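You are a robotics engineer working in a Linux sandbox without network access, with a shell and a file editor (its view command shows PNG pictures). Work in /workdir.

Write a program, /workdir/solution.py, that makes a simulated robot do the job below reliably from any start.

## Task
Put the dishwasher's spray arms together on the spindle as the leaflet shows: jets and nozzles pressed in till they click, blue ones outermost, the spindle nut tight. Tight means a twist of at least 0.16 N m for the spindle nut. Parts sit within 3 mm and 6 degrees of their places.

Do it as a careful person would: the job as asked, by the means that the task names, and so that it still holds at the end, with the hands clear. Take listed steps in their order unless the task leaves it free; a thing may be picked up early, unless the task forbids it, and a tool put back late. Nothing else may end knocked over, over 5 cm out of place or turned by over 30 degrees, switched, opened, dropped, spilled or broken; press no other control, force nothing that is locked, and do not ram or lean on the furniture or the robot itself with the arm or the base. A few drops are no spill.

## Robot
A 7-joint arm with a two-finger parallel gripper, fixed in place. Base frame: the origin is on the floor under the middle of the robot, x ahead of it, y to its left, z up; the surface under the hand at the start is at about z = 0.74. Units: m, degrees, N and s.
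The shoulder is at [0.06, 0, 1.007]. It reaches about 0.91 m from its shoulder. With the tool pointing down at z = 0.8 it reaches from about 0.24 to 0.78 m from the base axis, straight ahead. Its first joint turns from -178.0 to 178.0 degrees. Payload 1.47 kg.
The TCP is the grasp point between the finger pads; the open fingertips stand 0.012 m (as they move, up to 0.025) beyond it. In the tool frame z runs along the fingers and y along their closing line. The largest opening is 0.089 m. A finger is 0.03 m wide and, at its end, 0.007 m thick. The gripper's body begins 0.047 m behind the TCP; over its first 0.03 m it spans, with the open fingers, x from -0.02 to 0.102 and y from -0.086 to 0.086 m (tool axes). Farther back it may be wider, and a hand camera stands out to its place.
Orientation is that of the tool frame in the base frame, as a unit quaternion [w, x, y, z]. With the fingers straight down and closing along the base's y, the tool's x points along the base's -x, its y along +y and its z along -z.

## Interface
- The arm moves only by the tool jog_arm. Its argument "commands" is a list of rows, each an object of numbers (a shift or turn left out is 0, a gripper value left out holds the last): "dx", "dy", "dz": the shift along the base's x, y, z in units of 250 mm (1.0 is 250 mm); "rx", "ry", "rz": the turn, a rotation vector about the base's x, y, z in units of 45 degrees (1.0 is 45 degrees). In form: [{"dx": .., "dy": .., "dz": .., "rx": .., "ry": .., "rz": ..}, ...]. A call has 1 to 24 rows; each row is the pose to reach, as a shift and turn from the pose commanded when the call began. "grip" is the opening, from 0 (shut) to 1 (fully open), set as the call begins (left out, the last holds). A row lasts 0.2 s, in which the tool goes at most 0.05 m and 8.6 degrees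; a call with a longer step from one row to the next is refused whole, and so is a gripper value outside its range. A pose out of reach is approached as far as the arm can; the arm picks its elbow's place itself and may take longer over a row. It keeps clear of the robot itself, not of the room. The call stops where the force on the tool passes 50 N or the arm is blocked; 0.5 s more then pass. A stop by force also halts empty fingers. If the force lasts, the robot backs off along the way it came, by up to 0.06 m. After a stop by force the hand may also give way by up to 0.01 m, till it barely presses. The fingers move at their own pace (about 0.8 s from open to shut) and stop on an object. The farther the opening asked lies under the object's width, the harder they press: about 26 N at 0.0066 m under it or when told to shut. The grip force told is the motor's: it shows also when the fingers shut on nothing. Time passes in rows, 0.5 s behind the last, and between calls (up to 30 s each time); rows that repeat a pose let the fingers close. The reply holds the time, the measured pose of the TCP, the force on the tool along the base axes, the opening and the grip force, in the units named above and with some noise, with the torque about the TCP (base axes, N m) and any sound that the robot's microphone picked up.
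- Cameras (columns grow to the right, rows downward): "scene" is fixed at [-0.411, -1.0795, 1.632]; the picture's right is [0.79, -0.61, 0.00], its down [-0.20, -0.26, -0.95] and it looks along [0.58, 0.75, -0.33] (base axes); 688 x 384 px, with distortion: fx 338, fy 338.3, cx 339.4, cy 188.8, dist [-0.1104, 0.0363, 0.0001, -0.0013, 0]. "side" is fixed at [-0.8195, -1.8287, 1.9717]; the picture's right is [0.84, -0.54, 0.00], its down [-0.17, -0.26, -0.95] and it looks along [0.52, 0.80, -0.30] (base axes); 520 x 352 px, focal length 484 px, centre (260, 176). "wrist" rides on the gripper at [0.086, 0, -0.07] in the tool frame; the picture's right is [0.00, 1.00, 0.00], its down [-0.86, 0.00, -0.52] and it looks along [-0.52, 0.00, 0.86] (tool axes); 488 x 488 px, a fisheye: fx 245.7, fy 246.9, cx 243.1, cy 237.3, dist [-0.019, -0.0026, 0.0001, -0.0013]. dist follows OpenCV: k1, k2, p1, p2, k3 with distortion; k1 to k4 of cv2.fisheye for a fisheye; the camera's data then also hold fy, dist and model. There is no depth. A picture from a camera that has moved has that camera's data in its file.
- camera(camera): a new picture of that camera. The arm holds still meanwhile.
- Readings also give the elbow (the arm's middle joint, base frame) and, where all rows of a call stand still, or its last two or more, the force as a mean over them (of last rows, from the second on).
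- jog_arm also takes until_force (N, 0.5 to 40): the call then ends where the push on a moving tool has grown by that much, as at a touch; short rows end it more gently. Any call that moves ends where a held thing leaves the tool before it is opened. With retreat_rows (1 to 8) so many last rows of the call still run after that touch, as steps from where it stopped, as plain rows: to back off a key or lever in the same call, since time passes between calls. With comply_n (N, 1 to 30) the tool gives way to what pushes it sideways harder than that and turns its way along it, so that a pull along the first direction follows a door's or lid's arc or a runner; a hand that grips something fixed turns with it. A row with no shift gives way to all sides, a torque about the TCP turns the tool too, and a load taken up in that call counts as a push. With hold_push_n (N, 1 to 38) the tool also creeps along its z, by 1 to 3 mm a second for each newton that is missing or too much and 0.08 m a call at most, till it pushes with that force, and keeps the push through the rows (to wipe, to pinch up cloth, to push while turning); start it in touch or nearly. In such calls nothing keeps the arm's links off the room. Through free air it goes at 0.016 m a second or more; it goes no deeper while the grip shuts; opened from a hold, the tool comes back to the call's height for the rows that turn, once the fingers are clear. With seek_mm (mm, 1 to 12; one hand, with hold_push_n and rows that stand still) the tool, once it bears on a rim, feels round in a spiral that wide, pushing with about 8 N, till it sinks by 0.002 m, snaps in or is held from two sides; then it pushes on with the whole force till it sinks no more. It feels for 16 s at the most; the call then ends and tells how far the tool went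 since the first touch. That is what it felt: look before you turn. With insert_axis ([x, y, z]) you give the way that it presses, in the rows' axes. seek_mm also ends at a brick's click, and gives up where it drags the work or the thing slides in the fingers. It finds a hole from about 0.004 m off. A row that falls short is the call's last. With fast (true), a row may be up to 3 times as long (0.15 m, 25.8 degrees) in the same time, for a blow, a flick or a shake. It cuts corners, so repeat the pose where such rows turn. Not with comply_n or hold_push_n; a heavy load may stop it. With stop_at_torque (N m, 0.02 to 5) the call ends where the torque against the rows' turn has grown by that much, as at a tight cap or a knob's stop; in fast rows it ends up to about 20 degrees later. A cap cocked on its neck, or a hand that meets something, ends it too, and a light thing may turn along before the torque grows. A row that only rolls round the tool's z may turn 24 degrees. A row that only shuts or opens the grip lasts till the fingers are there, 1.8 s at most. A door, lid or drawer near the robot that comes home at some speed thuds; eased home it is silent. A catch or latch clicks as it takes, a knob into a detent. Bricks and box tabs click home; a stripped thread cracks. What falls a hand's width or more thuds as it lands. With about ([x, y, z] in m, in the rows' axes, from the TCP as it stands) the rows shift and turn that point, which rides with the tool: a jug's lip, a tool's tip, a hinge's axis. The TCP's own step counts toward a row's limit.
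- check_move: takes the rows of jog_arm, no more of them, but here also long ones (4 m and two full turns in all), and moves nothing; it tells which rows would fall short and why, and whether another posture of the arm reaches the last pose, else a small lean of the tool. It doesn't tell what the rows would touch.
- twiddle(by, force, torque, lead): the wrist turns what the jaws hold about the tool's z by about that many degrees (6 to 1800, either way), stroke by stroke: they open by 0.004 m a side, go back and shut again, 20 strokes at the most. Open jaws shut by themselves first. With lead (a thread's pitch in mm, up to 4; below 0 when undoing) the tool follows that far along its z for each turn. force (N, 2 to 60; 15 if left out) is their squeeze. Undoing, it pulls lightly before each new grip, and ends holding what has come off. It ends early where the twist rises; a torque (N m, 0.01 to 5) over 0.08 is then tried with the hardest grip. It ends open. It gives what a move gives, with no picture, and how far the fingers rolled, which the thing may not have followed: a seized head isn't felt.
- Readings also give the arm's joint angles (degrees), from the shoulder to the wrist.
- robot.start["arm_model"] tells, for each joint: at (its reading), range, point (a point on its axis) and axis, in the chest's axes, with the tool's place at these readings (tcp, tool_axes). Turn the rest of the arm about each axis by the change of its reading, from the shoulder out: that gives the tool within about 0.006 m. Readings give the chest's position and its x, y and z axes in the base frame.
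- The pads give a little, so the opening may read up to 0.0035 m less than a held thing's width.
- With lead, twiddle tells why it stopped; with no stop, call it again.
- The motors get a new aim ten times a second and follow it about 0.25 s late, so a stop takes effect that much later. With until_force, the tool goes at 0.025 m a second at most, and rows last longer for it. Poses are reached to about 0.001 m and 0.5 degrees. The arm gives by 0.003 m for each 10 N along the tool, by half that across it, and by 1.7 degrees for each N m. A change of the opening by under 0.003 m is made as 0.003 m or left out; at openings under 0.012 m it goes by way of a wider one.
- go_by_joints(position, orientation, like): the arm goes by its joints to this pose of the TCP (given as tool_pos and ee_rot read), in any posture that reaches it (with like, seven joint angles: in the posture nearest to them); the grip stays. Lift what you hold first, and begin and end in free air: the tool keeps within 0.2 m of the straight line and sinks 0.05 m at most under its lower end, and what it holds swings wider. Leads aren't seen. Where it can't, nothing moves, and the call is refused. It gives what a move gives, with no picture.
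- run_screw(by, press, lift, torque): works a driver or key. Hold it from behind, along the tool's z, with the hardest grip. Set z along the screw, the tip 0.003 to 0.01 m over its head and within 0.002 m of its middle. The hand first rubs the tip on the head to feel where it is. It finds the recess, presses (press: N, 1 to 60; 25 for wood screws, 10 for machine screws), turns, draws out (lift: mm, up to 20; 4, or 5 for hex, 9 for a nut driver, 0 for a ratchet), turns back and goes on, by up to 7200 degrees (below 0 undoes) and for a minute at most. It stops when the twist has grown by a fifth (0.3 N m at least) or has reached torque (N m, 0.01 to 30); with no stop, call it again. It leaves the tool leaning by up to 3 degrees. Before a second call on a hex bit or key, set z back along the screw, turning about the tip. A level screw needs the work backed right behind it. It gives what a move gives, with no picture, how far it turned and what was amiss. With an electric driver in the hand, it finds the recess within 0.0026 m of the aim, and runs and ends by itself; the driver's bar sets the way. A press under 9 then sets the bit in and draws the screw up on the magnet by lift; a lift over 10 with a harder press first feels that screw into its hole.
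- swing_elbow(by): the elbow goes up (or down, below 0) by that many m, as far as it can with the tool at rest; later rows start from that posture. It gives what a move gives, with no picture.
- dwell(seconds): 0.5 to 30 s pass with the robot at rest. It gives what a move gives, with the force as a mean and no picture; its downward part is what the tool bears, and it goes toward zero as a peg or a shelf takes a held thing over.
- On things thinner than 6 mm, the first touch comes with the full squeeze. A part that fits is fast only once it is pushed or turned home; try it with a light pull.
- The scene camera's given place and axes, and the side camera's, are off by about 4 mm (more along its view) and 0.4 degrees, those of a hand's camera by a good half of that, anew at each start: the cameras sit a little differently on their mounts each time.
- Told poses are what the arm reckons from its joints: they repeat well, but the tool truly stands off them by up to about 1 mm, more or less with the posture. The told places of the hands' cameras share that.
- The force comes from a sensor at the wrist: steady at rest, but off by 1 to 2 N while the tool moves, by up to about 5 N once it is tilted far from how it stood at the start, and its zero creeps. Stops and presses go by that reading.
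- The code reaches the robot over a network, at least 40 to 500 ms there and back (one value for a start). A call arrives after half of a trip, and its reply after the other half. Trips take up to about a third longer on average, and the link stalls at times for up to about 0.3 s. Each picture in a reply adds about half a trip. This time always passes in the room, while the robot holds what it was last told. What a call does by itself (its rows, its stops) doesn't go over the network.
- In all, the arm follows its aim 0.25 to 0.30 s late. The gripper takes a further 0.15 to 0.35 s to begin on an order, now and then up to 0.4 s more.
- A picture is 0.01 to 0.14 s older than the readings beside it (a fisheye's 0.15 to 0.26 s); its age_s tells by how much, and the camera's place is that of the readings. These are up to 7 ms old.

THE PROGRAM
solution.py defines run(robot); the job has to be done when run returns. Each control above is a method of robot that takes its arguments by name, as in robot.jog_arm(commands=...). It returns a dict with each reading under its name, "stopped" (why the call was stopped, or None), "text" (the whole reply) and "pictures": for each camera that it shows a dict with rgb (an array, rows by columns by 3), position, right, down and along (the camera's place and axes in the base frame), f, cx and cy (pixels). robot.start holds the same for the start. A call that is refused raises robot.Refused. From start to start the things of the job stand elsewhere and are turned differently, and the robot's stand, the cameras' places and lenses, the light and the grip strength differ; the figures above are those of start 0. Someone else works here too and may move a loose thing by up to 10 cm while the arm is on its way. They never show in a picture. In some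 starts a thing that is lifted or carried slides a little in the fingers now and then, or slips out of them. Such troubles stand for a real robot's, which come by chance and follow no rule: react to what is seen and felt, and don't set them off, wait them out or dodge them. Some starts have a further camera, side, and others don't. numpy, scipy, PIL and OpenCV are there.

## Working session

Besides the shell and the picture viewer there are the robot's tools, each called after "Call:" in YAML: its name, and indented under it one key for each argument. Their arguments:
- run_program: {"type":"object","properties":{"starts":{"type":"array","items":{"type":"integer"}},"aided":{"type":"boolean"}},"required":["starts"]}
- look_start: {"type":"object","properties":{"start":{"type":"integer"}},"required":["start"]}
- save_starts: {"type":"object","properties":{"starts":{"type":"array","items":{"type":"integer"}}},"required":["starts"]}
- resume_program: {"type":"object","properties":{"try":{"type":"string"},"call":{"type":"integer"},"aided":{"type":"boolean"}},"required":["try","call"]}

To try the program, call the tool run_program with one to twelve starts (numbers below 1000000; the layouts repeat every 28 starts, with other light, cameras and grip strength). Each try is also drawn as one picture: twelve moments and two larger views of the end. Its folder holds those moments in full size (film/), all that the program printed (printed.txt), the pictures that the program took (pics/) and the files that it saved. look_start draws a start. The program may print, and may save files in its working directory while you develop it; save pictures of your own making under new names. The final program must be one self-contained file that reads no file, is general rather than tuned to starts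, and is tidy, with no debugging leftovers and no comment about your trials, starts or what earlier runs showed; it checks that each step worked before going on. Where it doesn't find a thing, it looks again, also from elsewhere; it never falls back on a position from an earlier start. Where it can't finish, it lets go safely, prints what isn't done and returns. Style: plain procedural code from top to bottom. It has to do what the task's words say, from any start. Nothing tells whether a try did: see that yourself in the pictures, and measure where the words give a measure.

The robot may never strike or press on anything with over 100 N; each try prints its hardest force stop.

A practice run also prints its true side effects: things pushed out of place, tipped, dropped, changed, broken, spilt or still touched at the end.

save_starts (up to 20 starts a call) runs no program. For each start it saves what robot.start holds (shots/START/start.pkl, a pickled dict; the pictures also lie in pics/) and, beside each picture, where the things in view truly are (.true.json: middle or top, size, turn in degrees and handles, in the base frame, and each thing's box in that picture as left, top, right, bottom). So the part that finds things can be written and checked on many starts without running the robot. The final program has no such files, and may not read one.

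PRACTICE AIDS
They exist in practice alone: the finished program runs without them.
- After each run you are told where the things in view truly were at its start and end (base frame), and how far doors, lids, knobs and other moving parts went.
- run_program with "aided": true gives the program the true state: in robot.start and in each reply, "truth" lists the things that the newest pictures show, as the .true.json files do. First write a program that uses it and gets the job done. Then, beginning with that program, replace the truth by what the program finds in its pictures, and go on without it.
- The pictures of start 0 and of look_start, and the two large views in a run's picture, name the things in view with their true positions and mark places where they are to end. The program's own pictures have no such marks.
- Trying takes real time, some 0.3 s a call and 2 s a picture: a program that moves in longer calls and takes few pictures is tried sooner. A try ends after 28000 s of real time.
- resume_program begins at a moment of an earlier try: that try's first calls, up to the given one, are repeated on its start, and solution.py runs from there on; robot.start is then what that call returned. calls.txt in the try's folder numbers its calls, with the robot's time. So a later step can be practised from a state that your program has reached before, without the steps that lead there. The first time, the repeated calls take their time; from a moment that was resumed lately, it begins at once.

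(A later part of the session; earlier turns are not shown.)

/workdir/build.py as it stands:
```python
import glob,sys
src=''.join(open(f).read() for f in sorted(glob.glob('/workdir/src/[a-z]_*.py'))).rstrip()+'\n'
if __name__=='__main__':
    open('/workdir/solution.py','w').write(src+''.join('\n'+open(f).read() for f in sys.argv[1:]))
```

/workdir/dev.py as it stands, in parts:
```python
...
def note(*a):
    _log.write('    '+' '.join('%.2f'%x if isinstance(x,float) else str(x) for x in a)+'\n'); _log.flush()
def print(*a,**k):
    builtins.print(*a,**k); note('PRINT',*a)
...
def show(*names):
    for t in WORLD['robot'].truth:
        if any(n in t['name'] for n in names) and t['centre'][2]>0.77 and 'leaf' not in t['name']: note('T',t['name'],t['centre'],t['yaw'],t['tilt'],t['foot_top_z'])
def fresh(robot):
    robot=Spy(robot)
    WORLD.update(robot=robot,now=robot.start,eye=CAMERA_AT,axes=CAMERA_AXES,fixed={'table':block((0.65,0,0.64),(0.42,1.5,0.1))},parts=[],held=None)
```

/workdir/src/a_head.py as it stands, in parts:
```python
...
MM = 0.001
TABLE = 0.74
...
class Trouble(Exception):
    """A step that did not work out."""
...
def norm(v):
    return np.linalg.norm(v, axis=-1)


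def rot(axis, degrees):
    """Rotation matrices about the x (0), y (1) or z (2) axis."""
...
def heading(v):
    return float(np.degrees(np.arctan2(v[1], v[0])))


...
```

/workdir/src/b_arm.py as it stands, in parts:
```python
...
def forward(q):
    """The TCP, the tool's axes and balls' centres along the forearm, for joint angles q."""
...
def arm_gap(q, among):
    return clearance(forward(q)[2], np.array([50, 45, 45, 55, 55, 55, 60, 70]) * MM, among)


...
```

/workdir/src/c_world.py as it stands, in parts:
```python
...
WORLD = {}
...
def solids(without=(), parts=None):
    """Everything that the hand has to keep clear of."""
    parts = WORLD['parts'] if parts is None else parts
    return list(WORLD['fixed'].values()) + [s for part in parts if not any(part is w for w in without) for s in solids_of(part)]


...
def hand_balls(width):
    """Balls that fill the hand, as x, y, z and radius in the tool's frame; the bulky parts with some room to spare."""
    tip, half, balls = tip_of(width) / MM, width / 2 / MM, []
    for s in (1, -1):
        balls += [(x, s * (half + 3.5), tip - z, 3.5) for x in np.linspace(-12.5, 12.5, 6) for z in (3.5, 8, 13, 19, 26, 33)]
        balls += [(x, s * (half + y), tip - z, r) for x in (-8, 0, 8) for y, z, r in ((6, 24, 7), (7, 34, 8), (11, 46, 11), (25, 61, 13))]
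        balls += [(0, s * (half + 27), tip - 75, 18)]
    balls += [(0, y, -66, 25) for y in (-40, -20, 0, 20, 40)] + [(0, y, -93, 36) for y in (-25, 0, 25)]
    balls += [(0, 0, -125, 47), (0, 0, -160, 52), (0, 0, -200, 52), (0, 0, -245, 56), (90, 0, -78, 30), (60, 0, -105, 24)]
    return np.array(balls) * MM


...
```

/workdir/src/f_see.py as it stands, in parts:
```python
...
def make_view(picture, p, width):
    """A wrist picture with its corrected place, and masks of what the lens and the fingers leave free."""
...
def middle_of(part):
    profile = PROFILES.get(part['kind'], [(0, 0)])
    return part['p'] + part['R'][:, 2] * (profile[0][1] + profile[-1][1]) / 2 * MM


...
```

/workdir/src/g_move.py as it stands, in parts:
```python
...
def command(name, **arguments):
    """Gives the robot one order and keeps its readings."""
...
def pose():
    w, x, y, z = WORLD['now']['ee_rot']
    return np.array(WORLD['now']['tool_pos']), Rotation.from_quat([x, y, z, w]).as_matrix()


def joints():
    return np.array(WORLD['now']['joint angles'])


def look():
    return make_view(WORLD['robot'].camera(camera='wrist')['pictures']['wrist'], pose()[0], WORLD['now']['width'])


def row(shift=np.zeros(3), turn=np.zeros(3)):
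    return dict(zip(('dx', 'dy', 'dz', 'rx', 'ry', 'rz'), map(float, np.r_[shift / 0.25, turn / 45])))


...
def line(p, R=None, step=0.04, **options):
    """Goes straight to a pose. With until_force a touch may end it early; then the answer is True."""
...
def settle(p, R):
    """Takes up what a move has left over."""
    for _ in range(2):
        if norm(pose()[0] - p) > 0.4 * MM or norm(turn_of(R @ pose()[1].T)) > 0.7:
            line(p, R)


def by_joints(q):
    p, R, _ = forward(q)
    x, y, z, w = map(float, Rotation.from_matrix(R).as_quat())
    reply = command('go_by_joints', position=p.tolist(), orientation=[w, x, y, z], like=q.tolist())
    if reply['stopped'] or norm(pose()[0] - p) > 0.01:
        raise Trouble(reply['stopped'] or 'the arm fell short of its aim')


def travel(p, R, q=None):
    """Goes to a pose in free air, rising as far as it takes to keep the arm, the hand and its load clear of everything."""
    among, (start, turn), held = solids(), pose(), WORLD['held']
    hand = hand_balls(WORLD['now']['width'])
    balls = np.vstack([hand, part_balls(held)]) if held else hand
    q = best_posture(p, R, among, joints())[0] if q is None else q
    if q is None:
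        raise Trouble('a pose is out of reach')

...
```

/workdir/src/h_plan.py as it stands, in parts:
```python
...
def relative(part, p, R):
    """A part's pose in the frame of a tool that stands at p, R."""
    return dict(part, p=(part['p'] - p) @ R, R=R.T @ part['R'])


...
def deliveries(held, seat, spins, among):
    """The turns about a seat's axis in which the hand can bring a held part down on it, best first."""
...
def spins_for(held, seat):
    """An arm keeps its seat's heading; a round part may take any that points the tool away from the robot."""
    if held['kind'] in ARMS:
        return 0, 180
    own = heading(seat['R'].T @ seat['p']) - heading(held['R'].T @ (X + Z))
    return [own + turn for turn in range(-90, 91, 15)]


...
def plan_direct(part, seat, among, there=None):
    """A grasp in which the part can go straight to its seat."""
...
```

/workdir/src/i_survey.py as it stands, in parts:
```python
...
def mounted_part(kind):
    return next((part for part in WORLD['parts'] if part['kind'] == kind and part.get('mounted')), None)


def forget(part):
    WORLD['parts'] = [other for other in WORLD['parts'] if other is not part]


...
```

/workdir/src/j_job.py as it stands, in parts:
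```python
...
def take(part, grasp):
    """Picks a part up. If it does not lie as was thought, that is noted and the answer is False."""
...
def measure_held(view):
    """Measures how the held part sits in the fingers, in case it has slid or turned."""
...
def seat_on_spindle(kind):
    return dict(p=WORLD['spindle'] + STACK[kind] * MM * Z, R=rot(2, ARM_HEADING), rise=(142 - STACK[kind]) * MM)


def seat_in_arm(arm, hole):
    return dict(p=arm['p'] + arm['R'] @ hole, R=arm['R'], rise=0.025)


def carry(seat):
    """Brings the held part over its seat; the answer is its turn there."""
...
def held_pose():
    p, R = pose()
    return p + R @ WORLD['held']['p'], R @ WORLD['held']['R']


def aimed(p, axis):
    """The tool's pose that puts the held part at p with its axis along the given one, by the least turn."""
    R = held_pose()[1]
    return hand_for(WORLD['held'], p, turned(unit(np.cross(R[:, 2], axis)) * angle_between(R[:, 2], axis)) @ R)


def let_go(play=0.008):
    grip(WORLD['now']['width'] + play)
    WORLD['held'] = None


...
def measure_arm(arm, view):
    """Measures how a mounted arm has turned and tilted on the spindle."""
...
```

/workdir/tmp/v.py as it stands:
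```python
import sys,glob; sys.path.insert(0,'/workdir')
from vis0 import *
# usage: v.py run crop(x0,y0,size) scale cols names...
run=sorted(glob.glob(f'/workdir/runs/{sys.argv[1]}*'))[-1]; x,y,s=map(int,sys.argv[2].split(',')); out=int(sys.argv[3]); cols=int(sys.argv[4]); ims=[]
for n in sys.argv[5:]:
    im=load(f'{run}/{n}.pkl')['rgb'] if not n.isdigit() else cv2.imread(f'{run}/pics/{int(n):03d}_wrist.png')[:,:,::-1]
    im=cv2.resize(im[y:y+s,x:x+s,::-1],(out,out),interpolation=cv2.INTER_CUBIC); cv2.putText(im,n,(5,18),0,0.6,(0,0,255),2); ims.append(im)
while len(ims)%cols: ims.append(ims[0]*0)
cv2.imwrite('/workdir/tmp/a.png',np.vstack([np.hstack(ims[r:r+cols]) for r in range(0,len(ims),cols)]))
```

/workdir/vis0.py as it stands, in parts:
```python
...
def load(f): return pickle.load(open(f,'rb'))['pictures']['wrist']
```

View /workdir/runs/015_start9/film.png

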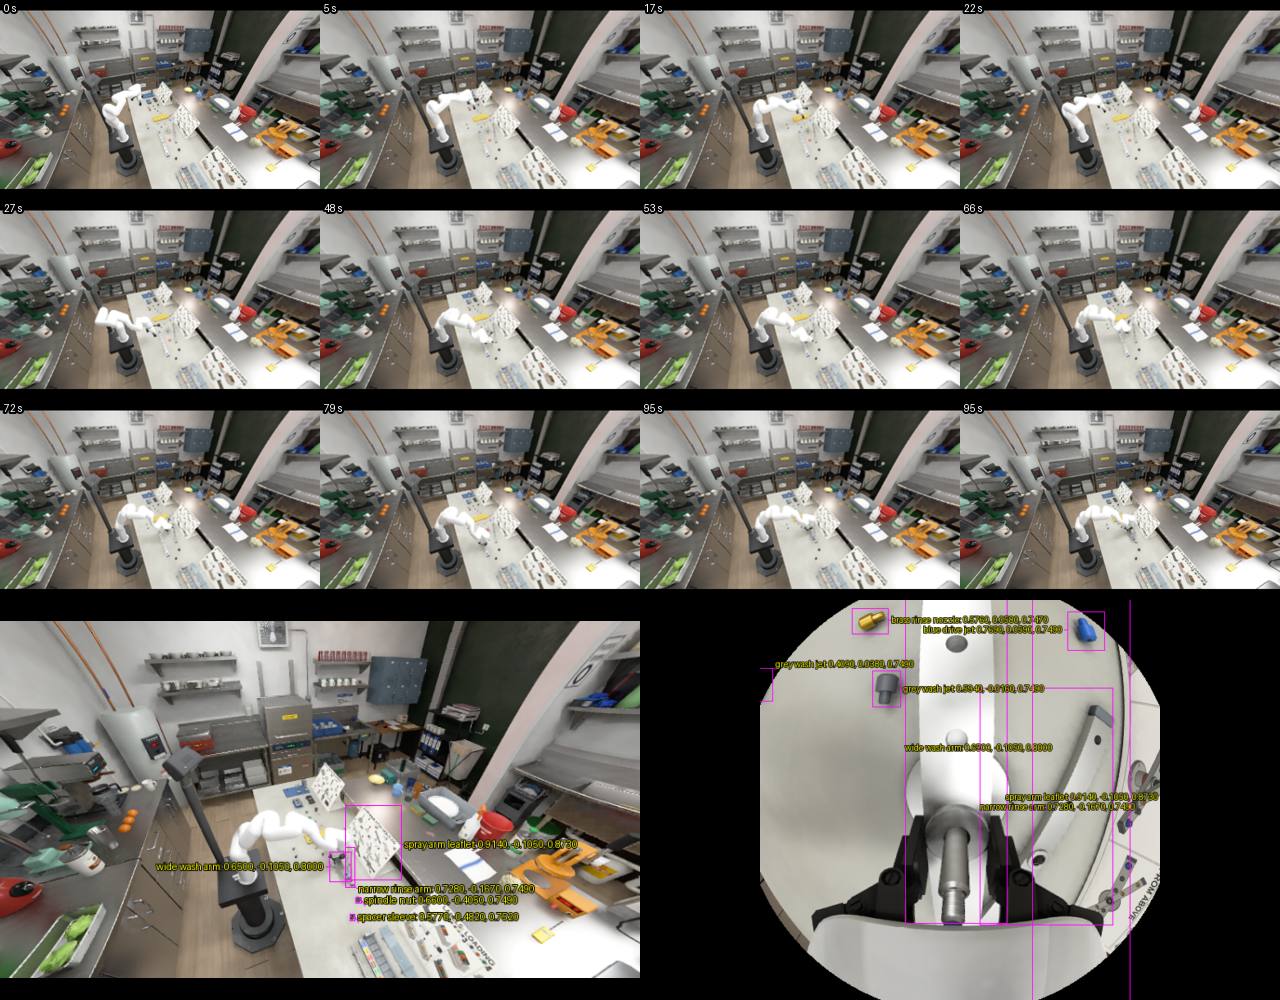

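```bash
cd /workdir && cat runs/015_start9/printed.txt | tail -20; tail -5 runs/015_start9/calls.txt; cat tmp/t12.py; ls tmp shots | head -120; nproc; free -g
```

```text
Traceback (most recent call last):
  File "solution.py", line 1144, in run
    thread_on(seat); line(pose()[0]+0.05*Z); look(); show('ring','wide')
    ~~~~~~~~~^^^^^^
  File "solution.py", line 1084, in thread_on
    raise Trouble('stuck on the spindle')
<run_path>.Trouble: stuck on the spindle
53 86.5 s jog_arm
54 87.8 s go_by_joints
55 89.1 s jog_arm
56 89.4 s camera
57 94.7 s jog_arm
exec(open('tmp/t11.py').read().split("if __name__")[0])
STACK={'ring':35,'wide arm':45,'spacer':69,'narrow arm':93,'nut':122}
def seat(kind):
    sp=WORLD['spindle']
    if kind in STACK: return dict(p=sp+STACK[kind]*MM*Z,R=rot(2,90),rise=(140-STACK[kind])*MM)
    arm='narrow arm' if kind=='nozzle' else 'wide arm'; s=seat(arm)
    return dict(p=s['p']+s['R']@np.array([ARMS[arm]['holes'][0],0,ARMS[arm]['deck']])*MM,R=s['R'],rise=0.025)
for f in sorted(glob.glob('tmp/Wstart*.pkl'))+sorted(glob.glob('tmp/W*start*.pkl')):
    WORLD.update(pickle.load(open(f,'rb'))); P=WORLD['parts']; t0=time.time(); out=[]
    for part in P:
        k=part['kind']; order=list(COUNTS); before=order[:order.index(k)]
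        parts=[q for q in P if q['kind'] not in before and q is not part]+[dict(seat(b),kind=b) for b in before if b in STACK]
        g=plan_direct(part,seat(k),solids(parts=parts))
        if g: out.append('%s:%.1f(%d)'%(k[:2],g['total'],np.round(angle_between(g['R'][:,2],-Z))))
        else:
            g=plan(part,solids([part]),lambda h:0); c=middle_of(part)
            out.append('\n     NO %s %s r=%.2f %s\n    '%(k,(c-WORLD['spindle'])[:2]/MM,norm((c-SHOULDER)[:2]),'move ok %.1f w=%.0f'%(g['total'],g['width']/MM) if g else 'STUCK'))
    print(f[5:],'%.0fs'%(time.time()-t0),*out)
shots:
0
1
10
11
12
13
14
15
16
17
18
19
2
20
21
22
23
24
25
26
27
3
4
5
6
7
8
9

tmp:
S013_start1.pkl
S013_start11.pkl
S013_start3.pkl
S013_start4.pkl
S014_start0.pkl
S014_start13.pkl
S014_start15.pkl
S014_start18.pkl
S014_start22.pkl
S014_start25.pkl
S014_start7.pkl
S014_start9.pkl
W013_start1.pkl
W013_start11.pkl
W013_start3.pkl
W013_start4.pkl
W014_start0.pkl
W014_start13.pkl
W014_start15.pkl
W014_start18.pkl
W014_start22.pkl
W014_start25.pkl
W014_start7.pkl
W014_start9.pkl
a.png
all.txt
b.png
m.py
mont0.png
mont12.png
mont24.png
t1.py
t10.py
t11.py
t12.py
t2.py
t3.py
t4.py
t5.py
t6.py
t7.py
t8.py
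t9.py
v.py
2
               total        used        free      shared  buff/cache   available
Mem:               3           0           3           0           0           3
Swap:              0           0           0
```

```bash
cd /workdir && python3 - <<'E'
import re
s=open('src/c_world.py').read()
s=s.replace("""    balls += [(0, y, -66, 25) for y in (-40, -20, 0, 20, 40)] +""","""    balls += [(x, y, -55, 10) for x in (-12, 12, 22) for y in (-12, 0, 12)]
    balls += [(0, y, -66, 25) for y in (-40, -20, 0, 20, 40)] +""")
open('src/c_world.py','w').write(s)
E
cat > p.py <<'E'
def run(robot):
    fresh(robot)
    W=pickle.load(open('/workdir/runs/015_start9/p17.pkl','rb'))['world']; W.pop('now'); WORLD.update(W)
    seat=seat_on_spindle('wide arm')
    WORLD['parts'].append(dict(kind='wide arm', p=seat['p'], R=rot(2, heading(held_pose()[1][:, 0])), mounted=True, filled=[]))
    let_go(0.012); line(pose()[0]+0.05*Z); look(); show('ring','wide')
    arm=mounted_part('wide arm'); hole=np.array([-100,0,18])*MM
    for _ in range(4):
        seat=seat_in_arm(arm,hole)
        c=[(plan_direct(p,seat,solids([p])),p) for p in WORLD['parts'] if p['kind']=='grey jet']
        g,part=min([x for x in c if x[0]],key=lambda x:x[0]['total'])
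        if take(part,g): break
    carry(seat); v=look(); measure_held(v); measure_arm(arm,v); show('jet','wide')
    seat=seat_in_arm(arm,hole); line(*aimed(seat['p']+0.014*Z,Z)); settle(*aimed(seat['p']+0.014*Z,Z))
    v=look(); measure_held(v); measure_arm(arm,v); show('jet','wide'); seat=seat_in_arm(arm,hole); note('off',(held_pose()[0]-seat['p'])/MM)
    for i in range(8):
        r=command('jog_arm',commands=[row(np.r_[seat['p'][:2],seat['p'][2]+0.009-0.003*i]-held_pose()[0])]*4); note('off',(held_pose()[0]-seat['p'])/MM); look(); show('jet','wide')
        if r['wrist_force'][2]>28: break
    let_go(); line(pose()[0]+0.04*Z); look(); show('jet','wide')
E
python3 build.py dev.py p.py
```

```text
(no output)
```

Call:
resume_program:
  try: "015_start9"
  call: 57
  aided: true

```text
start 9: the program crashed; ended at 121 s after 16 calls; force stops 0; side effects: sa jet3 is still touched; picture: runs/016_start9/film.png
truly, at the start (base frame, m): bearing ring middle [0.615, -0.245, 0.745], turned -171.0 degrees; wide wash arm middle [0.52, -0.249, 0.752], turned -94.0 degrees; spacer sleeve middle [0.577, -0.482, 0.752], turned 136.0 degrees; narrow rinse arm middle [0.728, -0.167, 0.749], turned -111.0 degrees; blue drive jet middle [0.769, 0.059, 0.749], turned 64.0 degrees; grey wash jet middle [0.414, 0.109, 0.749], turned 29.0 degrees; grey wash jet middle [0.81, 0.136, 0.749], turned -40.0 degrees; grey wash jet middle [0.409, 0.038, 0.749], turned 51.0 degrees; grey wash jet middle [0.594, -0.016, 0.749], turned -99.0 degrees; blue drive jet middle [0.662, 0.317, 0.749], turned -141.0 degrees; brass rinse nozzle middle [0.692, 0.257, 0.747], turned 175.0 degrees; brass rinse nozzle middle [0.576, 0.058, 0.747], turned 16.0 degrees; spindle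 nut middle [0.66, -0.405, 0.749], turned 13.0 degrees; red knob middle [0.55, 0.385, 0.754], turned -90.0 degrees; lock collar middle [0.55, 0.465, 0.749], turned -90.0 degrees; portion ring middle [0.64, 0.385, 0.746], turned -90.0 degrees
truly, at the end (base frame, m): bearing ring middle [0.651, -0.105, 0.78], turned -149.0 degrees; wide wash arm middle [0.65, -0.105, 0.797], turned -90.0 degrees; spacer sleeve middle [0.577, -0.482, 0.752], turned 136.0 degrees; narrow rinse arm middle [0.728, -0.167, 0.749], turned -111.0 degrees; blue drive jet middle [0.769, 0.059, 0.749], turned 64.0 degrees; grey wash jet middle [0.414, 0.109, 0.749], turned 29.0 degrees; grey wash jet middle [0.81, 0.136, 0.749], turned -40.0 degrees; grey wash jet middle [0.41, 0.038, 0.983], turned -51.0 degrees; grey wash jet middle [0.594, -0.016, 0.749], turned -99.0 degrees; blue drive jet middle [0.662, 0.317, 0.749], turned -141.0 degrees; brass rinse nozzle middle [0.862, 0.154, 0.747], turned -50.0 degrees; brass rinse nozzle middle [0.661, 0.021, 0.747], turned 152.0 degrees; brass rinse nozzle middle [0.576, 0.058, 0.747], turned 16.0 degrees; spindle nut middle [0.66, -0.405, 0.749], turned 13.0 degrees
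Traceback (most recent call last):
  File "solution.py", line 1148, in run
    carry(seat); v=look(); measure_held(v); measure_arm(arm,v); show('jet','wide')
    ~~~~~^^^^^^
  File "solution.py", line 1056, in carry
    travel(*hand_for(held, seat['p'] + seat['rise'] * Z, R), q)
    ~~~~~~^^^^^^^^^^^^^^^^^^^^^^^^^^^^^^^^^^^^^^^^^^^^^^^^^^^^^
  File "solution.py", line 690, in travel
    by_joints(stop)
    ~~~~~~~~~^^^^^^
  File "solution.py", line 653, in by_joints
    reply = command('go_by_joints', position=p.tolist(), orientation=[w, x, y, z], like=q.tolist())
  File "solution.py", line 599, in command
    raise Trouble(f'the robot refused {name}: {refusal}') from None
<run_path>.Trouble: the robot refused go_by_joints: it found no way there; nothing moved
```

```bash
cd /workdir && cat runs/016_start9/log.txt | cut -c1-260; ls runs/016_start9; cat runs/016_start9/calls.txt | tail -20
```

```text
1 96.1s grip<let_go<run {'grip': 0.5405405405405406} [0.6503, -0.1182, 0.816] F[0.1, -0.2, 0.3] w0.0476  
2 97.5s line<run<<module>  [0.6499, -0.1187, 0.8659] F[0.3, 0.1, 0.3] w0.0476  
3 PIC p1 look<run<<module>
    T bearing ring [0.651, -0.105, 0.78] -149.00 0 [0.775, 0.785]
    T wide wash arm [0.65, -0.105, 0.797] -90.00 0 [0.785, 0.809]
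4 101.3s grip<take<run {'grip': 0.36036036036036034} [0.6499, -0.1186, 0.8656] F[0.1, 0.1, 0.4] w0.0316  
5 102.8s line<travel<take  [0.6504, -0.1187, 0.9407] F[0.6, 0.0, 0.3] w0.0316  
6 108.5s by_joints<travel<take  [0.3997, 0.0274, 0.8257] F[0.5, -0.2, 0.2] w0.0316   q[  0. -10.   5. 154.   1.  36. 133.]
7 PIC p2 look<take<run
8 110.3s line<take<run  [0.3993, 0.0261, 0.8061] F[0.2, -0.2, 0.1] w0.0316  
9 113.1s line<take<run {'until_force': 5} [0.4001, 0.0262, 0.7664] F[0.2, -0.1, 0.1] w0.0316  
10 PIC p3 look<take<run
    beside 0.85 [-0.08 -0.07  0.19] 0.31
11 114.7s line<settle<take  [0.3988, 0.0268, 0.7654] F[0.3, -0.1, 0.0] w0.0316  
12 115.9s line<settle<take  [0.3999, 0.025, 0.7665] F[0.8, -0.5, 0.2] w0.0316  
13 117.5s grip<take<run {'grip': 0.0} [0.3991, 0.0252, 0.766] F[0.2, -0.2, 0.2] w0.0176  
14 118.7s line<take<run  [0.3997, 0.026, 0.7969] F[0.3, -0.2, -0.1] w0.0176  
15 121.0s line<travel<carry  [0.3995, 0.0256, 0.9995] F[0.1, 0.1, 0.2] w0.0176  
    REFUSED go_by_joints it found no way there; nothing moved
calls.txt
film
film.png
log.txt
p1.pkl
p2.pkl
p3.pkl
pics
printed.txt
solution.py
53 86.5 s jog_arm
54 87.8 s go_by_joints
55 89.1 s jog_arm
56 89.4 s camera
57 94.7 s jog_arm
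58 96.1 s jog_arm
59 97.5 s jog_arm
60 97.8 s camera
61 101.3 s jog_arm
62 102.8 s jog_arm
63 108.5 s go_by_joints
64 108.8 s camera
65 110.3 s jog_arm
66 113.1 s jog_arm
67 113.3 s camera
68 114.7 s jog_arm
69 115.9 s jog_arm
70 117.5 s jog_arm
71 118.7 s jog_arm
72 121.0 s jog_arm
```

```bash
cd /workdir && cat > tmp/lib.py <<'E'
import sys,pickle,glob,time; sys.path.insert(0,'/workdir')
import build
exec(build.src)
np.set_printoptions(precision=2,suppress=True,linewidth=200)
def note(*a): print('   ',*['%.2f'%x if isinstance(x,float) else x for x in a])
def pic(run,n):
    run=sorted(glob.glob(f'/workdir/runs/{run}*'))[-1]
    d=pickle.load(open(f'{run}/p{n}.pkl','rb')); WORLD.clear(); WORLD.update(d['world']); WORLD['truth']=d.get('truth')
    return make_view(d['pictures']['wrist'],pose()[0],WORLD['now']['width'])
E
cat > tmp/t13.py <<'E'
exec(open('/workdir/tmp/lib.py').read())
pic('016',3)
part=[p for p in WORLD['parts'] if norm(middle_of(p)[:2]-[0.409,0.038])<0.01][0]
forget(part); WORLD['held']=held=relative(part,*pose()); print(held['p']/MM,held['R'][:,2],joints())
seat=seat_in_arm(mounted_part('wide arm'),np.array([-100,0,18])*MM)
for s,R,q in deliveries(held,seat,spins_for(held,seat),solids()): print(s,q,forward(q)[0],forward(q)[1][:,2])
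E
python3 tmp/t13.py; grep -n "go_by_joints\|by_joints" -r runs/01[0-2]*/printed.txt | head
```

```text
[-16.07   0.49  17.42] [ 1. -0. -0.] [ -0.3   1.5   4.6 155.6   0.   22.8 132.8]
1.904975026465153 [-97.4   77.31  67.33 122.92 136.77  35.69 138.  ] [ 0.63 -0.2   0.84] [ 1.   -0.04 -0.  ]
2.010117237735204 [   1.31   44.5   -38.19  125.99  144.02   93.14 -150.  ] [ 0.63 -0.21  0.84] [ 0.98  0.22 -0.  ]
```

```bash
cd /workdir && python3 - <<'E'
s=open('src/g_move.py').read()
old=s[s.index("def by_joints(q):"):s.index("def travel(")]
new='''def by_joints(q):
    """Turns all joints evenly to a posture, in legs over which the tool stays near the straight line."""
    path = forward(np.linspace(joints(), q, 21))[0]
    if norm(path - np.linspace(path[0], path[-1], 21)).max() > 0.12 or path[:, 2].min() < path[[0, -1], 2].min() - 0.03:
        by_joints((joints() + q) / 2)
        return by_joints(q)
    p, R, _ = forward(q)
    x, y, z, w = map(float, Rotation.from_matrix(R).as_quat())
    reply = command('go_by_joints', position=p.tolist(), orientation=[w, x, y, z], like=q.tolist())
    if reply['stopped'] or norm(pose()[0] - p) > 0.01:
        raise Trouble(reply['stopped'] or 'the arm fell short of its aim')


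'''
s=s.replace(old,new)
open('src/g_move.py','w').write(s)
E
cat > p.py <<'E'
def run(robot):
    fresh(robot)
    W=pickle.load(open('/workdir/runs/016_start9/p3.pkl','rb'))['world']; now=W.pop('now'); WORLD.update(W)
    part=[p for p in WORLD['parts'] if norm(middle_of(p)[:2]-[0.409,0.038])<0.01][0]
    forget(part); WORLD['held']=held=relative(part,*pose()); held['p'][1]=0
    for i in range(3): command('jog_arm',commands=[row()])
    for i in range(2): command('dwell',seconds=0.5)
    line(pose()[0]+0.03*Z)
    arm=mounted_part('wide arm'); hole=np.array([-100,0,18])*MM
    seat=seat_in_arm(arm,hole)
    carry(seat); v=look(); measure_held(v); measure_arm(arm,v); show('jet','wide')
    seat=seat_in_arm(arm,hole); line(*aimed(seat['p']+0.014*Z,Z)); settle(*aimed(seat['p']+0.014*Z,Z))
    v=look(); measure_held(v); measure_arm(arm,v); show('jet','wide'); seat=seat_in_arm(arm,hole); note('off',(held_pose()[0]-seat['p'])/MM)
    for i in range(8):
        r=command('jog_arm',commands=[row(np.r_[seat['p'][:2],seat['p'][2]+0.009-0.003*i]-held_pose()[0])]*4); note('off',(held_pose()[0]-seat['p'])/MM); look(); show('jet','wide')
        if r['wrist_force'][2]>28: break
    let_go(); line(pose()[0]+0.04*Z); look(); show('jet','wide')
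E
python3 build.py dev.py p.py
```

```text
(no output)
```

Call:
resume_program:
  try: "016_start9"
  call: 70
  aided: true

```text
start 9: the program crashed; ended at 159 s after 33 calls; force stops 0; side effects: none; picture: runs/017_start9/film.png
truly, at the start (base frame, m): bearing ring middle [0.615, -0.245, 0.745], turned -171.0 degrees; wide wash arm middle [0.52, -0.249, 0.752], turned -94.0 degrees; spacer sleeve middle [0.577, -0.482, 0.752], turned 136.0 degrees; narrow rinse arm middle [0.728, -0.167, 0.749], turned -111.0 degrees; blue drive jet middle [0.769, 0.059, 0.749], turned 64.0 degrees; grey wash jet middle [0.414, 0.109, 0.749], turned 29.0 degrees; grey wash jet middle [0.81, 0.136, 0.749], turned -40.0 degrees; grey wash jet middle [0.409, 0.038, 0.749], turned 51.0 degrees; grey wash jet middle [0.594, -0.016, 0.749], turned -99.0 degrees; blue drive jet middle [0.662, 0.317, 0.749], turned -141.0 degrees; brass rinse nozzle middle [0.692, 0.257, 0.747], turned 175.0 degrees; brass rinse nozzle middle [0.576, 0.058, 0.747], turned 16.0 degrees; spindle nut middle [0.66, -0.405, 0.749], turned 13.0 degrees; red knob middle [0.55, 0.385, 0.754], turned -90.0 degrees; lock collar middle [0.55, 0.465, 0.749], turned -90.0 degrees; portion ring middle [0.64, 0.385, 0.746], turned -90.0 degrees
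truly, at the end (base frame, m): wide wash arm middle [0.65, -0.105, 0.797], turned -91.0 degrees; spacer sleeve middle [0.577, -0.482, 0.752], turned 136.0 degrees; narrow rinse arm middle [0.728, -0.167, 0.749], turned -111.0 degrees; blue drive jet middle [0.769, 0.059, 0.749], turned 64.0 degrees; grey wash jet middle [0.81, 0.136, 0.749], turned -40.0 degrees; grey wash jet middle [0.649, -0.205, 0.806], turned 176.0 degrees; grey wash jet middle [0.594, -0.016, 0.749], turned -99.0 degrees; brass rinse nozzle middle [0.862, 0.154, 0.747], turned -50.0 degrees; brass rinse nozzle middle [0.661, 0.021, 0.747], turned 152.0 degrees; spindle nut middle [0.66, -0.405, 0.749], turned 13.0 degrees; spray arm leaflet middle [0.914, -0.105, 0.873], turned -90.0 degrees
Traceback (most recent call last):
  File "solution.py", line 1157, in run
    let_go(); line(pose()[0]+0.04*Z); look(); show('jet','wide')
              ~~~~^^^^^^^^^^^^^^^^^^
  File "solution.py", line 637, in line
    raise Trouble(stopped or 'the arm fell short of its aim')
<run_path>.Trouble: the arm fell short of its aim
```

```bash
cd /workdir && cat runs/017_start9/log.txt | cut -c1-260
```

```text
1 118.5s run<<module><_run_code  [0.3991, 0.0252, 0.7661] F[0.4, -0.2, 0.3] w0.0176  
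2 119.5s run<<module><_run_code  [0.3991, 0.0252, 0.7661] F[0.5, -0.1, 0.3] w0.0176  
3 120.5s run<<module><_run_code  [0.3991, 0.0252, 0.7661] F[0.5, -0.4, 0.2] w0.0176  
4 121.7s run<<module><_run_code {'seconds': 0.5} [0.3991, 0.0252, 0.7661] F[0.4, -0.3, 0.3] w0.0176  
5 123.0s run<<module><_run_code {'seconds': 0.5} [0.3991, 0.0252, 0.7661] F[0.4, -0.3, 0.1] w0.0176  
6 124.2s line<run<<module>  [0.3991, 0.0258, 0.7969] F[0.1, 0.0, 0.0] w0.0176  
7 126.6s line<travel<carry  [0.3996, 0.025, 0.9997] F[0.3, -0.2, -0.2] w0.0176  
8 129.2s by_joints<by_joints<travel  [0.5716, 0.0761, 0.8936] F[0.5, -0.1, -0.2] w0.0176   q[-52.  17.  43. 131.  79.  49. 136.]
9 132.5s by_joints<by_joints<travel  [0.6323, -0.2043, 0.9994] F[0.1, -0.2, 0.2] w0.0176   q[-105.   62.   85.  126.  154.   27.  140.]
10 135.1s line<travel<carry  [0.6333, -0.2043, 0.8469] F[0.6, -0.2, -0.1] w0.0176  
11 PIC p1 look<run<<module>
    held grey jet 0.72 4 [-2.87 -0.1   2.39] [ 0.   -3.59 -0.88] at [-20.5   -0.1   19.35] [99.73 -2.21  6.94]
    arm 0.84 [0.11 0.25 0.24] 89.87 [-0.08 -0.21]
    T wide wash arm [0.65, -0.105, 0.797] -90.00 0 [0.785, 0.809]
    T grey wash jet [0.651, -0.205, 0.831] 177.00 0 [0.819, 0.843]
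12 136.8s line<run<<module>  [0.6288, -0.2045, 0.8359] F[0.3, -0.3, 0.2] w0.0176  
13 138.0s line<settle<run  [0.6288, -0.2044, 0.837] F[0.4, -0.2, 0.2] w0.0176  
14 139.2s line<settle<run  [0.629, -0.2043, 0.8358] F[0.3, -0.2, 0.3] w0.0176  
15 PIC p2 look<run<<module>
    held grey jet 0.69 6 [-0.04 -0.02 -0.12] [-0.04 -2.44  0.24] at [-20.53  -0.13  19.23] [99.36 -1.8  11.18]
    arm 0.81 [ 0.31  0.39 -0.25] 89.92 [-0.06 -0.46]
    T wide wash arm [0.65, -0.105, 0.797] -90.00 0 [0.785, 0.809]
    T grey wash jet [0.647, -0.205, 0.822] 177.00 4 [0.809, 0.834]
    off [-0.26 -0.1  13.85]
16 141.3s run<<module><_run_code  [0.6295, -0.2045, 0.8313] F[0.4, 0.1, -0.3] w0.0176  
    off [ 0.24 -0.3   9.35]
17 PIC p3 look<run<<module>
    T wide wash arm [0.65, -0.105, 0.797] -90.00 0 [0.785, 0.809]
    T grey wash jet [0.648, -0.205, 0.817] 177.00 4 [0.804, 0.83]
18 143.3s run<<module><_run_code  [0.63, -0.2033, 0.8283] F[0.1, -0.3, 0.2] w0.0176  
    off [0.74 0.9  6.35]
19 PIC p4 look<run<<module>
    T wide wash arm [0.65, -0.105, 0.797] -90.00 0 [0.784, 0.81]
    T grey wash jet [0.648, -0.204, 0.814] 177.00 4 [0.801, 0.827]
20 145.3s run<<module><_run_code  [0.6287, -0.2042, 0.8248] F[0.4, -0.2, 0.3] w0.0176  
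    off [-0.56  0.    2.85]
21 PIC p5 look<run<<module>
    T wide wash arm [0.65, -0.105, 0.797] -92.00 0 [0.785, 0.809]
    T grey wash jet [0.647, -0.205, 0.81] 177.00 4 [0.798, 0.823]
22 147.3s run<<module><_run_code  [0.6295, -0.2043, 0.8217] F[0.2, 0.4, 0.3] w0.0176  
    off [ 0.24 -0.04 -0.24]
23 PIC p6 look<run<<module>
    T wide wash arm [0.65, -0.105, 0.797] -91.00 0 [0.784, 0.81]
    T grey wash jet [0.648, -0.205, 0.807] 177.00 4 [0.795, 0.82]
24 149.3s run<<module><_run_code  [0.6294, -0.2046, 0.8186] F[0.2, -0.6, 1.0] w0.0176  
    off [ 0.14 -0.4  -3.35]
25 PIC p7 look<run<<module>
    T wide wash arm [0.65, -0.105, 0.797] -91.00 2 [0.78, 0.814]
    T grey wash jet [0.648, -0.206, 0.804] 177.00 4 [0.792, 0.817]
26 151.4s run<<module><_run_code  [0.6297, -0.2046, 0.8162] F[0.2, -0.3, 2.0] w0.0176  
    off [ 0.44 -0.4  -5.75]
27 PIC p8 look<run<<module>
    T wide wash arm [0.65, -0.105, 0.798] -91.00 3 [0.776, 0.82]
    T grey wash jet [0.648, -0.205, 0.802] 177.00 4 [0.789, 0.815]
28 153.4s run<<module><_run_code  [0.6292, -0.2046, 0.8157] F[0.3, -0.5, 5.1] w0.0176  
    off [ 0.05 -0.4  -6.13]
29 PIC p9 look<run<<module>
    T wide wash arm [0.65, -0.105, 0.798] -91.00 3 [0.775, 0.82]
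    T grey wash jet [0.648, -0.205, 0.802] 177.00 4 [0.789, 0.814]
30 155.4s run<<module><_run_code  [0.6303, -0.2042, 0.8145] F[0.1, -1.3, 11.6] w0.0176  
    off [ 1.34 -0.12 -7.12]
31 PIC p10 look<run<<module>
    T wide wash arm [0.65, -0.105, 0.798] -91.00 4 [0.774, 0.821]
    T grey wash jet [0.649, -0.205, 0.8] 177.00 5 [0.788, 0.813]
32 157.9s grip<let_go<run {'grip': 0.2882882882882883} [0.6303, -0.2046, 0.8159] F[0.2, 0.0, 0.6] w0.0252  
33 159.3s line<run<<module>  [0.6286, -0.2033, 0.8466] F[0.4, 0.2, -0.1] w0.0252  
```

```bash
cd /workdir && cat > tmp/t14.py <<'E'
exec(open('/workdir/tmp/lib.py').read())
for n in (1,2,6,7,8,9,10):
    pic('017',n); q=joints(); print(n,q,WORLD['now']['elbow'],WORLD['now']['moment'],arm_gap(q,solids()),forward(q)[2][:,2]-TABLE,pose()[1][:,2])
print(WORLD['now']['text'])
E
python3 tmp/t14.py; python3 tmp/v.py 017 144,150,200 420 3 p1 p2 p4 p6 p8 p10; ls runs/017_start9/film
```

```text
1 [-97.4  77.1  67.5 122.7 135.9  35.6 139.5] [0.071, -0.2939, 1.0531] [0.09, 0.09, 0.01] 0.05 [0.16 0.13 0.2  0.19 0.22 0.25 0.28 0.31] [ 1.   -0.04  0.  ]
2 [-98.3  81.5  65.7 122.6 128.6  38.5 141.8] [0.0651, -0.2969, 1.029] [0.1, 0.16, 0.0] 0.05 [0.14 0.11 0.17 0.17 0.2  0.23 0.26 0.29] [ 1.   -0.04  0.07]
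6 [-97.5  82.9  64.2 121.5 126.8  39.1 142.2] [0.0681, -0.297, 1.0211] [0.11, 0.12, -0.04] 0.046400319363183576 [0.12 0.09 0.15 0.15 0.18 0.21 0.25 0.28] [ 1.   -0.04  0.07]
7 [-97.4  83.2  63.9 121.3 126.4  39.3 142.3] [0.0691, -0.2968, 1.0188] [0.1, 0.17, 0.0] 0.04357877936538447 [0.12 0.09 0.15 0.15 0.18 0.21 0.25 0.28] [ 1.   -0.04  0.07]
8 [-97.2  83.4  63.6 121.1 126.   39.4 142.4] [0.0699, -0.2968, 1.0171] [0.11, 0.14, -0.01] 0.041167865231873116 [0.12 0.09 0.15 0.15 0.18 0.21 0.24 0.28] [ 1.   -0.04  0.07]
9 [-97.3  83.7  63.5 121.1 125.6  39.7 142.5] [0.0687, -0.2971, 1.016] [0.11, 0.06, -0.02] 0.03953183753875268 [0.12 0.08 0.15 0.15 0.18 0.21 0.24 0.28] [ 1.   -0.04  0.08]
10 [-97.   84.3  63.2 120.7 124.7  40.3 142.6] [0.07, -0.2969, 1.0129] [0.1, -0.06, -0.04] 0.03573357835926695 [0.11 0.08 0.14 0.14 0.17 0.2  0.24 0.27] [ 1.   -0.04  0.09]
time_s: 155.4
tool_pos: [0.6303, -0.2042, 0.8145]
ee_rot: [0.007, 0.675, -0.022, 0.737]
wrist_force: [0.1, -1.3, 11.6]
mean force: [-0.34, -1.33, 11.75]
moment: [0.1, -0.06, -0.04]
width: 0.0176
grip_force: 28.4
joint angles: [-97.0, 84.3, 63.2, 120.7, 124.7, 40.3, 142.6]
elbow: [0.07, -0.2969, 1.0129]
joints allow a turn about the tool's z of: [60.0, -360.0]
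chest position: [-0.0002, -0.0, 1.0069]
chest axes: [[1.0, 0.0, 0.0003], [0.0, 1.0, 0.0], [-0.0003, 0.0, 1.0]]
00_89s.png
01_95s.png
02_101s.png
03_108s.png
04_115s.png
05_122s.png
06_122s.png
07_129s.png
08_137s.png
09_145s.png
10_153s.png
11_159s.png
```

View /workdir/tmp/a.png

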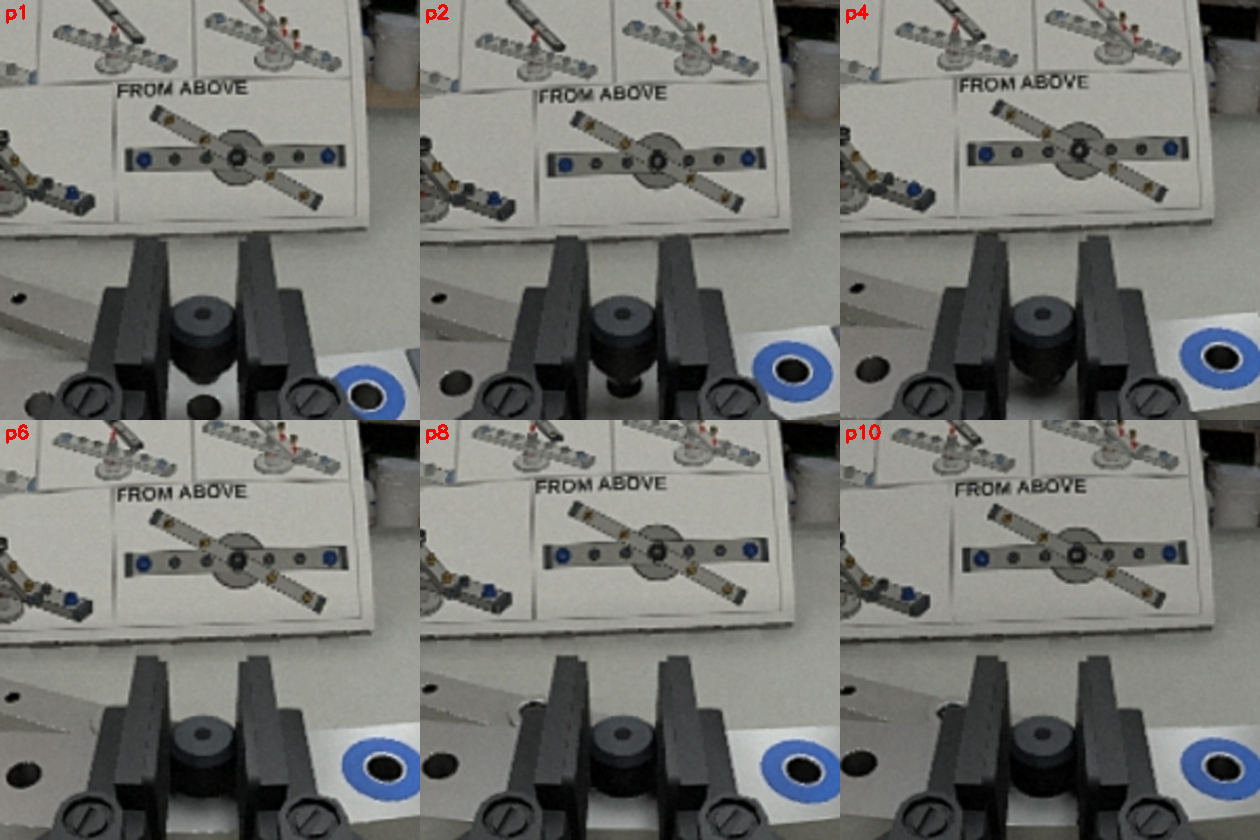

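View /workdir/runs/017_start9/film.png

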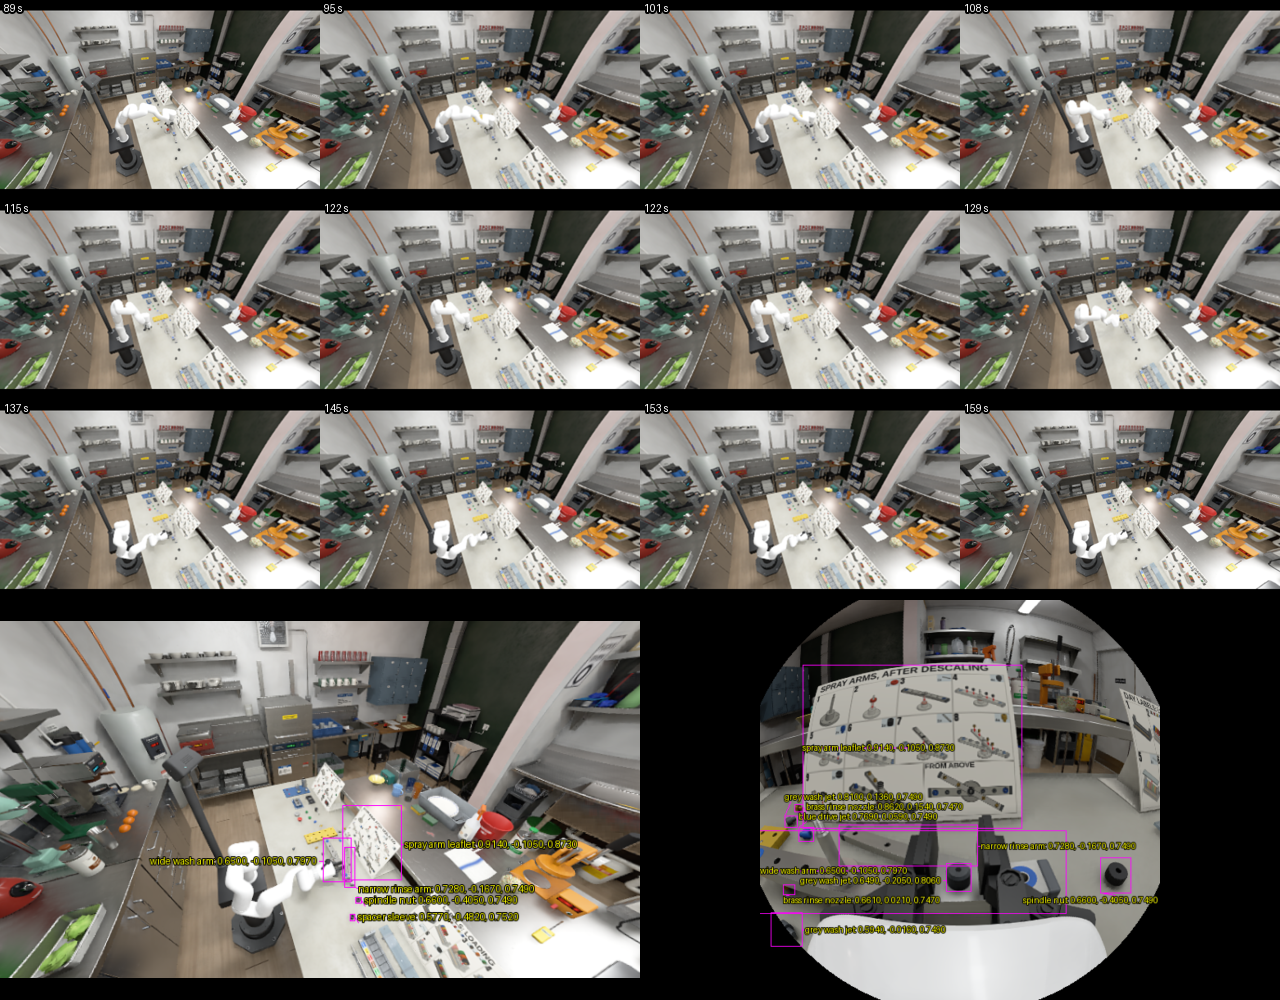

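```bash
cd /workdir && cat > p.py <<'E'
def run(robot):
    fresh(robot)
    W=pickle.load(open('/workdir/runs/017_start9/p6.pkl','rb'))['world']; now=W.pop('now'); WORLD.update(W)
    for i in range(9):
        r=command('jog_arm',commands=[row(-0.004*Z)]*3); note(r['text'].replace('\n',' | ')[-330:] if i in(0,) else ''); 
        if i>2: look(); show('jet','wide')
        if r['wrist_force'][2]>26 or 'click' in r['text']: break
    r=command('jog_arm',commands=[row(0.004*Z*(i+1)*k/3) for k in (1,2,3,3)]); look(); show('jet','wide')
    r=command('jog_arm',commands=[row(0.003*Z)]*3); look(); show('jet','wide')
    let_go(); command('jog_arm',commands=[row(0.04*Z)]*2); look(); show('jet','wide')
    p0=pose()[0]; c=np.zeros(3); rng=np.random.default_rng(0)
    for k in range(14):
        d=rng.normal(size=3)*(0.0004 if k%2 else 0.004)*[1,1,0.5]; c+=d
        command('jog_arm',commands=[row(d)]*(2 if k<8 else 4)); note('d',d/MM,'err',(pose()[0]-p0-c)/MM)
        if k%3==0: command('jog_arm',commands=[row()]); note('again',(pose()[0]-p0-c)/MM)
E
python3 build.py dev.py p.py; sed -n 88,96p runs/017_start9/calls.txt
```

```text
88 143.3 s jog_arm
89 143.6 s camera
90 145.3 s jog_arm
91 145.6 s camera
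92 147.3 s jog_arm
93 147.6 s camera
94 149.3 s jog_arm
95 149.6 s camera
96 151.4 s jog_arm
```

Call:
resume_program:
  try: "017_start9"
  call: 93
  aided: true

```text
start 9: the program ran to its end; ended at 192 s after 39 calls; force stops 0; side effects: none; picture: runs/018_start9/film.png
truly, at the start (base frame, m): bearing ring middle [0.615, -0.245, 0.745], turned -171.0 degrees; wide wash arm middle [0.52, -0.249, 0.752], turned -94.0 degrees; spacer sleeve middle [0.577, -0.482, 0.752], turned 136.0 degrees; narrow rinse arm middle [0.728, -0.167, 0.749], turned -111.0 degrees; blue drive jet middle [0.769, 0.059, 0.749], turned 64.0 degrees; grey wash jet middle [0.414, 0.109, 0.749], turned 29.0 degrees; grey wash jet middle [0.81, 0.136, 0.749], turned -40.0 degrees; grey wash jet middle [0.409, 0.038, 0.749], turned 51.0 degrees; grey wash jet middle [0.594, -0.016, 0.749], turned -99.0 degrees; blue drive jet middle [0.662, 0.317, 0.749], turned -141.0 degrees; brass rinse nozzle middle [0.692, 0.257, 0.747], turned 175.0 degrees; brass rinse nozzle middle [0.576, 0.058, 0.747], turned 16.0 degrees; spindle nut middle [0.66, -0.405, 0.749], turned 13.0 degrees; red knob middle [0.55, 0.385, 0.754], turned -90.0 degrees; lock collar middle [0.55, 0.465, 0.749], turned -90.0 degrees; portion ring middle [0.64, 0.385, 0.746], turned -90.0 degrees
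truly, at the end (base frame, m): wide wash arm middle [0.65, -0.105, 0.797], turned -91.0 degrees; spacer sleeve middle [0.577, -0.482, 0.752], turned 136.0 degrees; narrow rinse arm middle [0.728, -0.167, 0.749], turned -111.0 degrees; blue drive jet middle [0.769, 0.059, 0.749], turned 64.0 degrees; grey wash jet middle [0.81, 0.136, 0.749], turned -40.0 degrees; grey wash jet middle [0.648, -0.205, 0.805], turned 177.0 degrees; grey wash jet middle [0.594, -0.016, 0.749], turned -99.0 degrees; brass rinse nozzle middle [0.862, 0.154, 0.747], turned -50.0 degrees; brass rinse nozzle middle [0.692, 0.257, 0.747], turned 175.0 degrees; brass rinse nozzle middle [0.661, 0.021, 0.747], turned 152.0 degrees; spindle nut middle [0.66, -0.405, 0.749], turned 13.0 degrees; spray arm leaflet middle [0.914, -0.105, 0.873], turned -90.0 degrees
```

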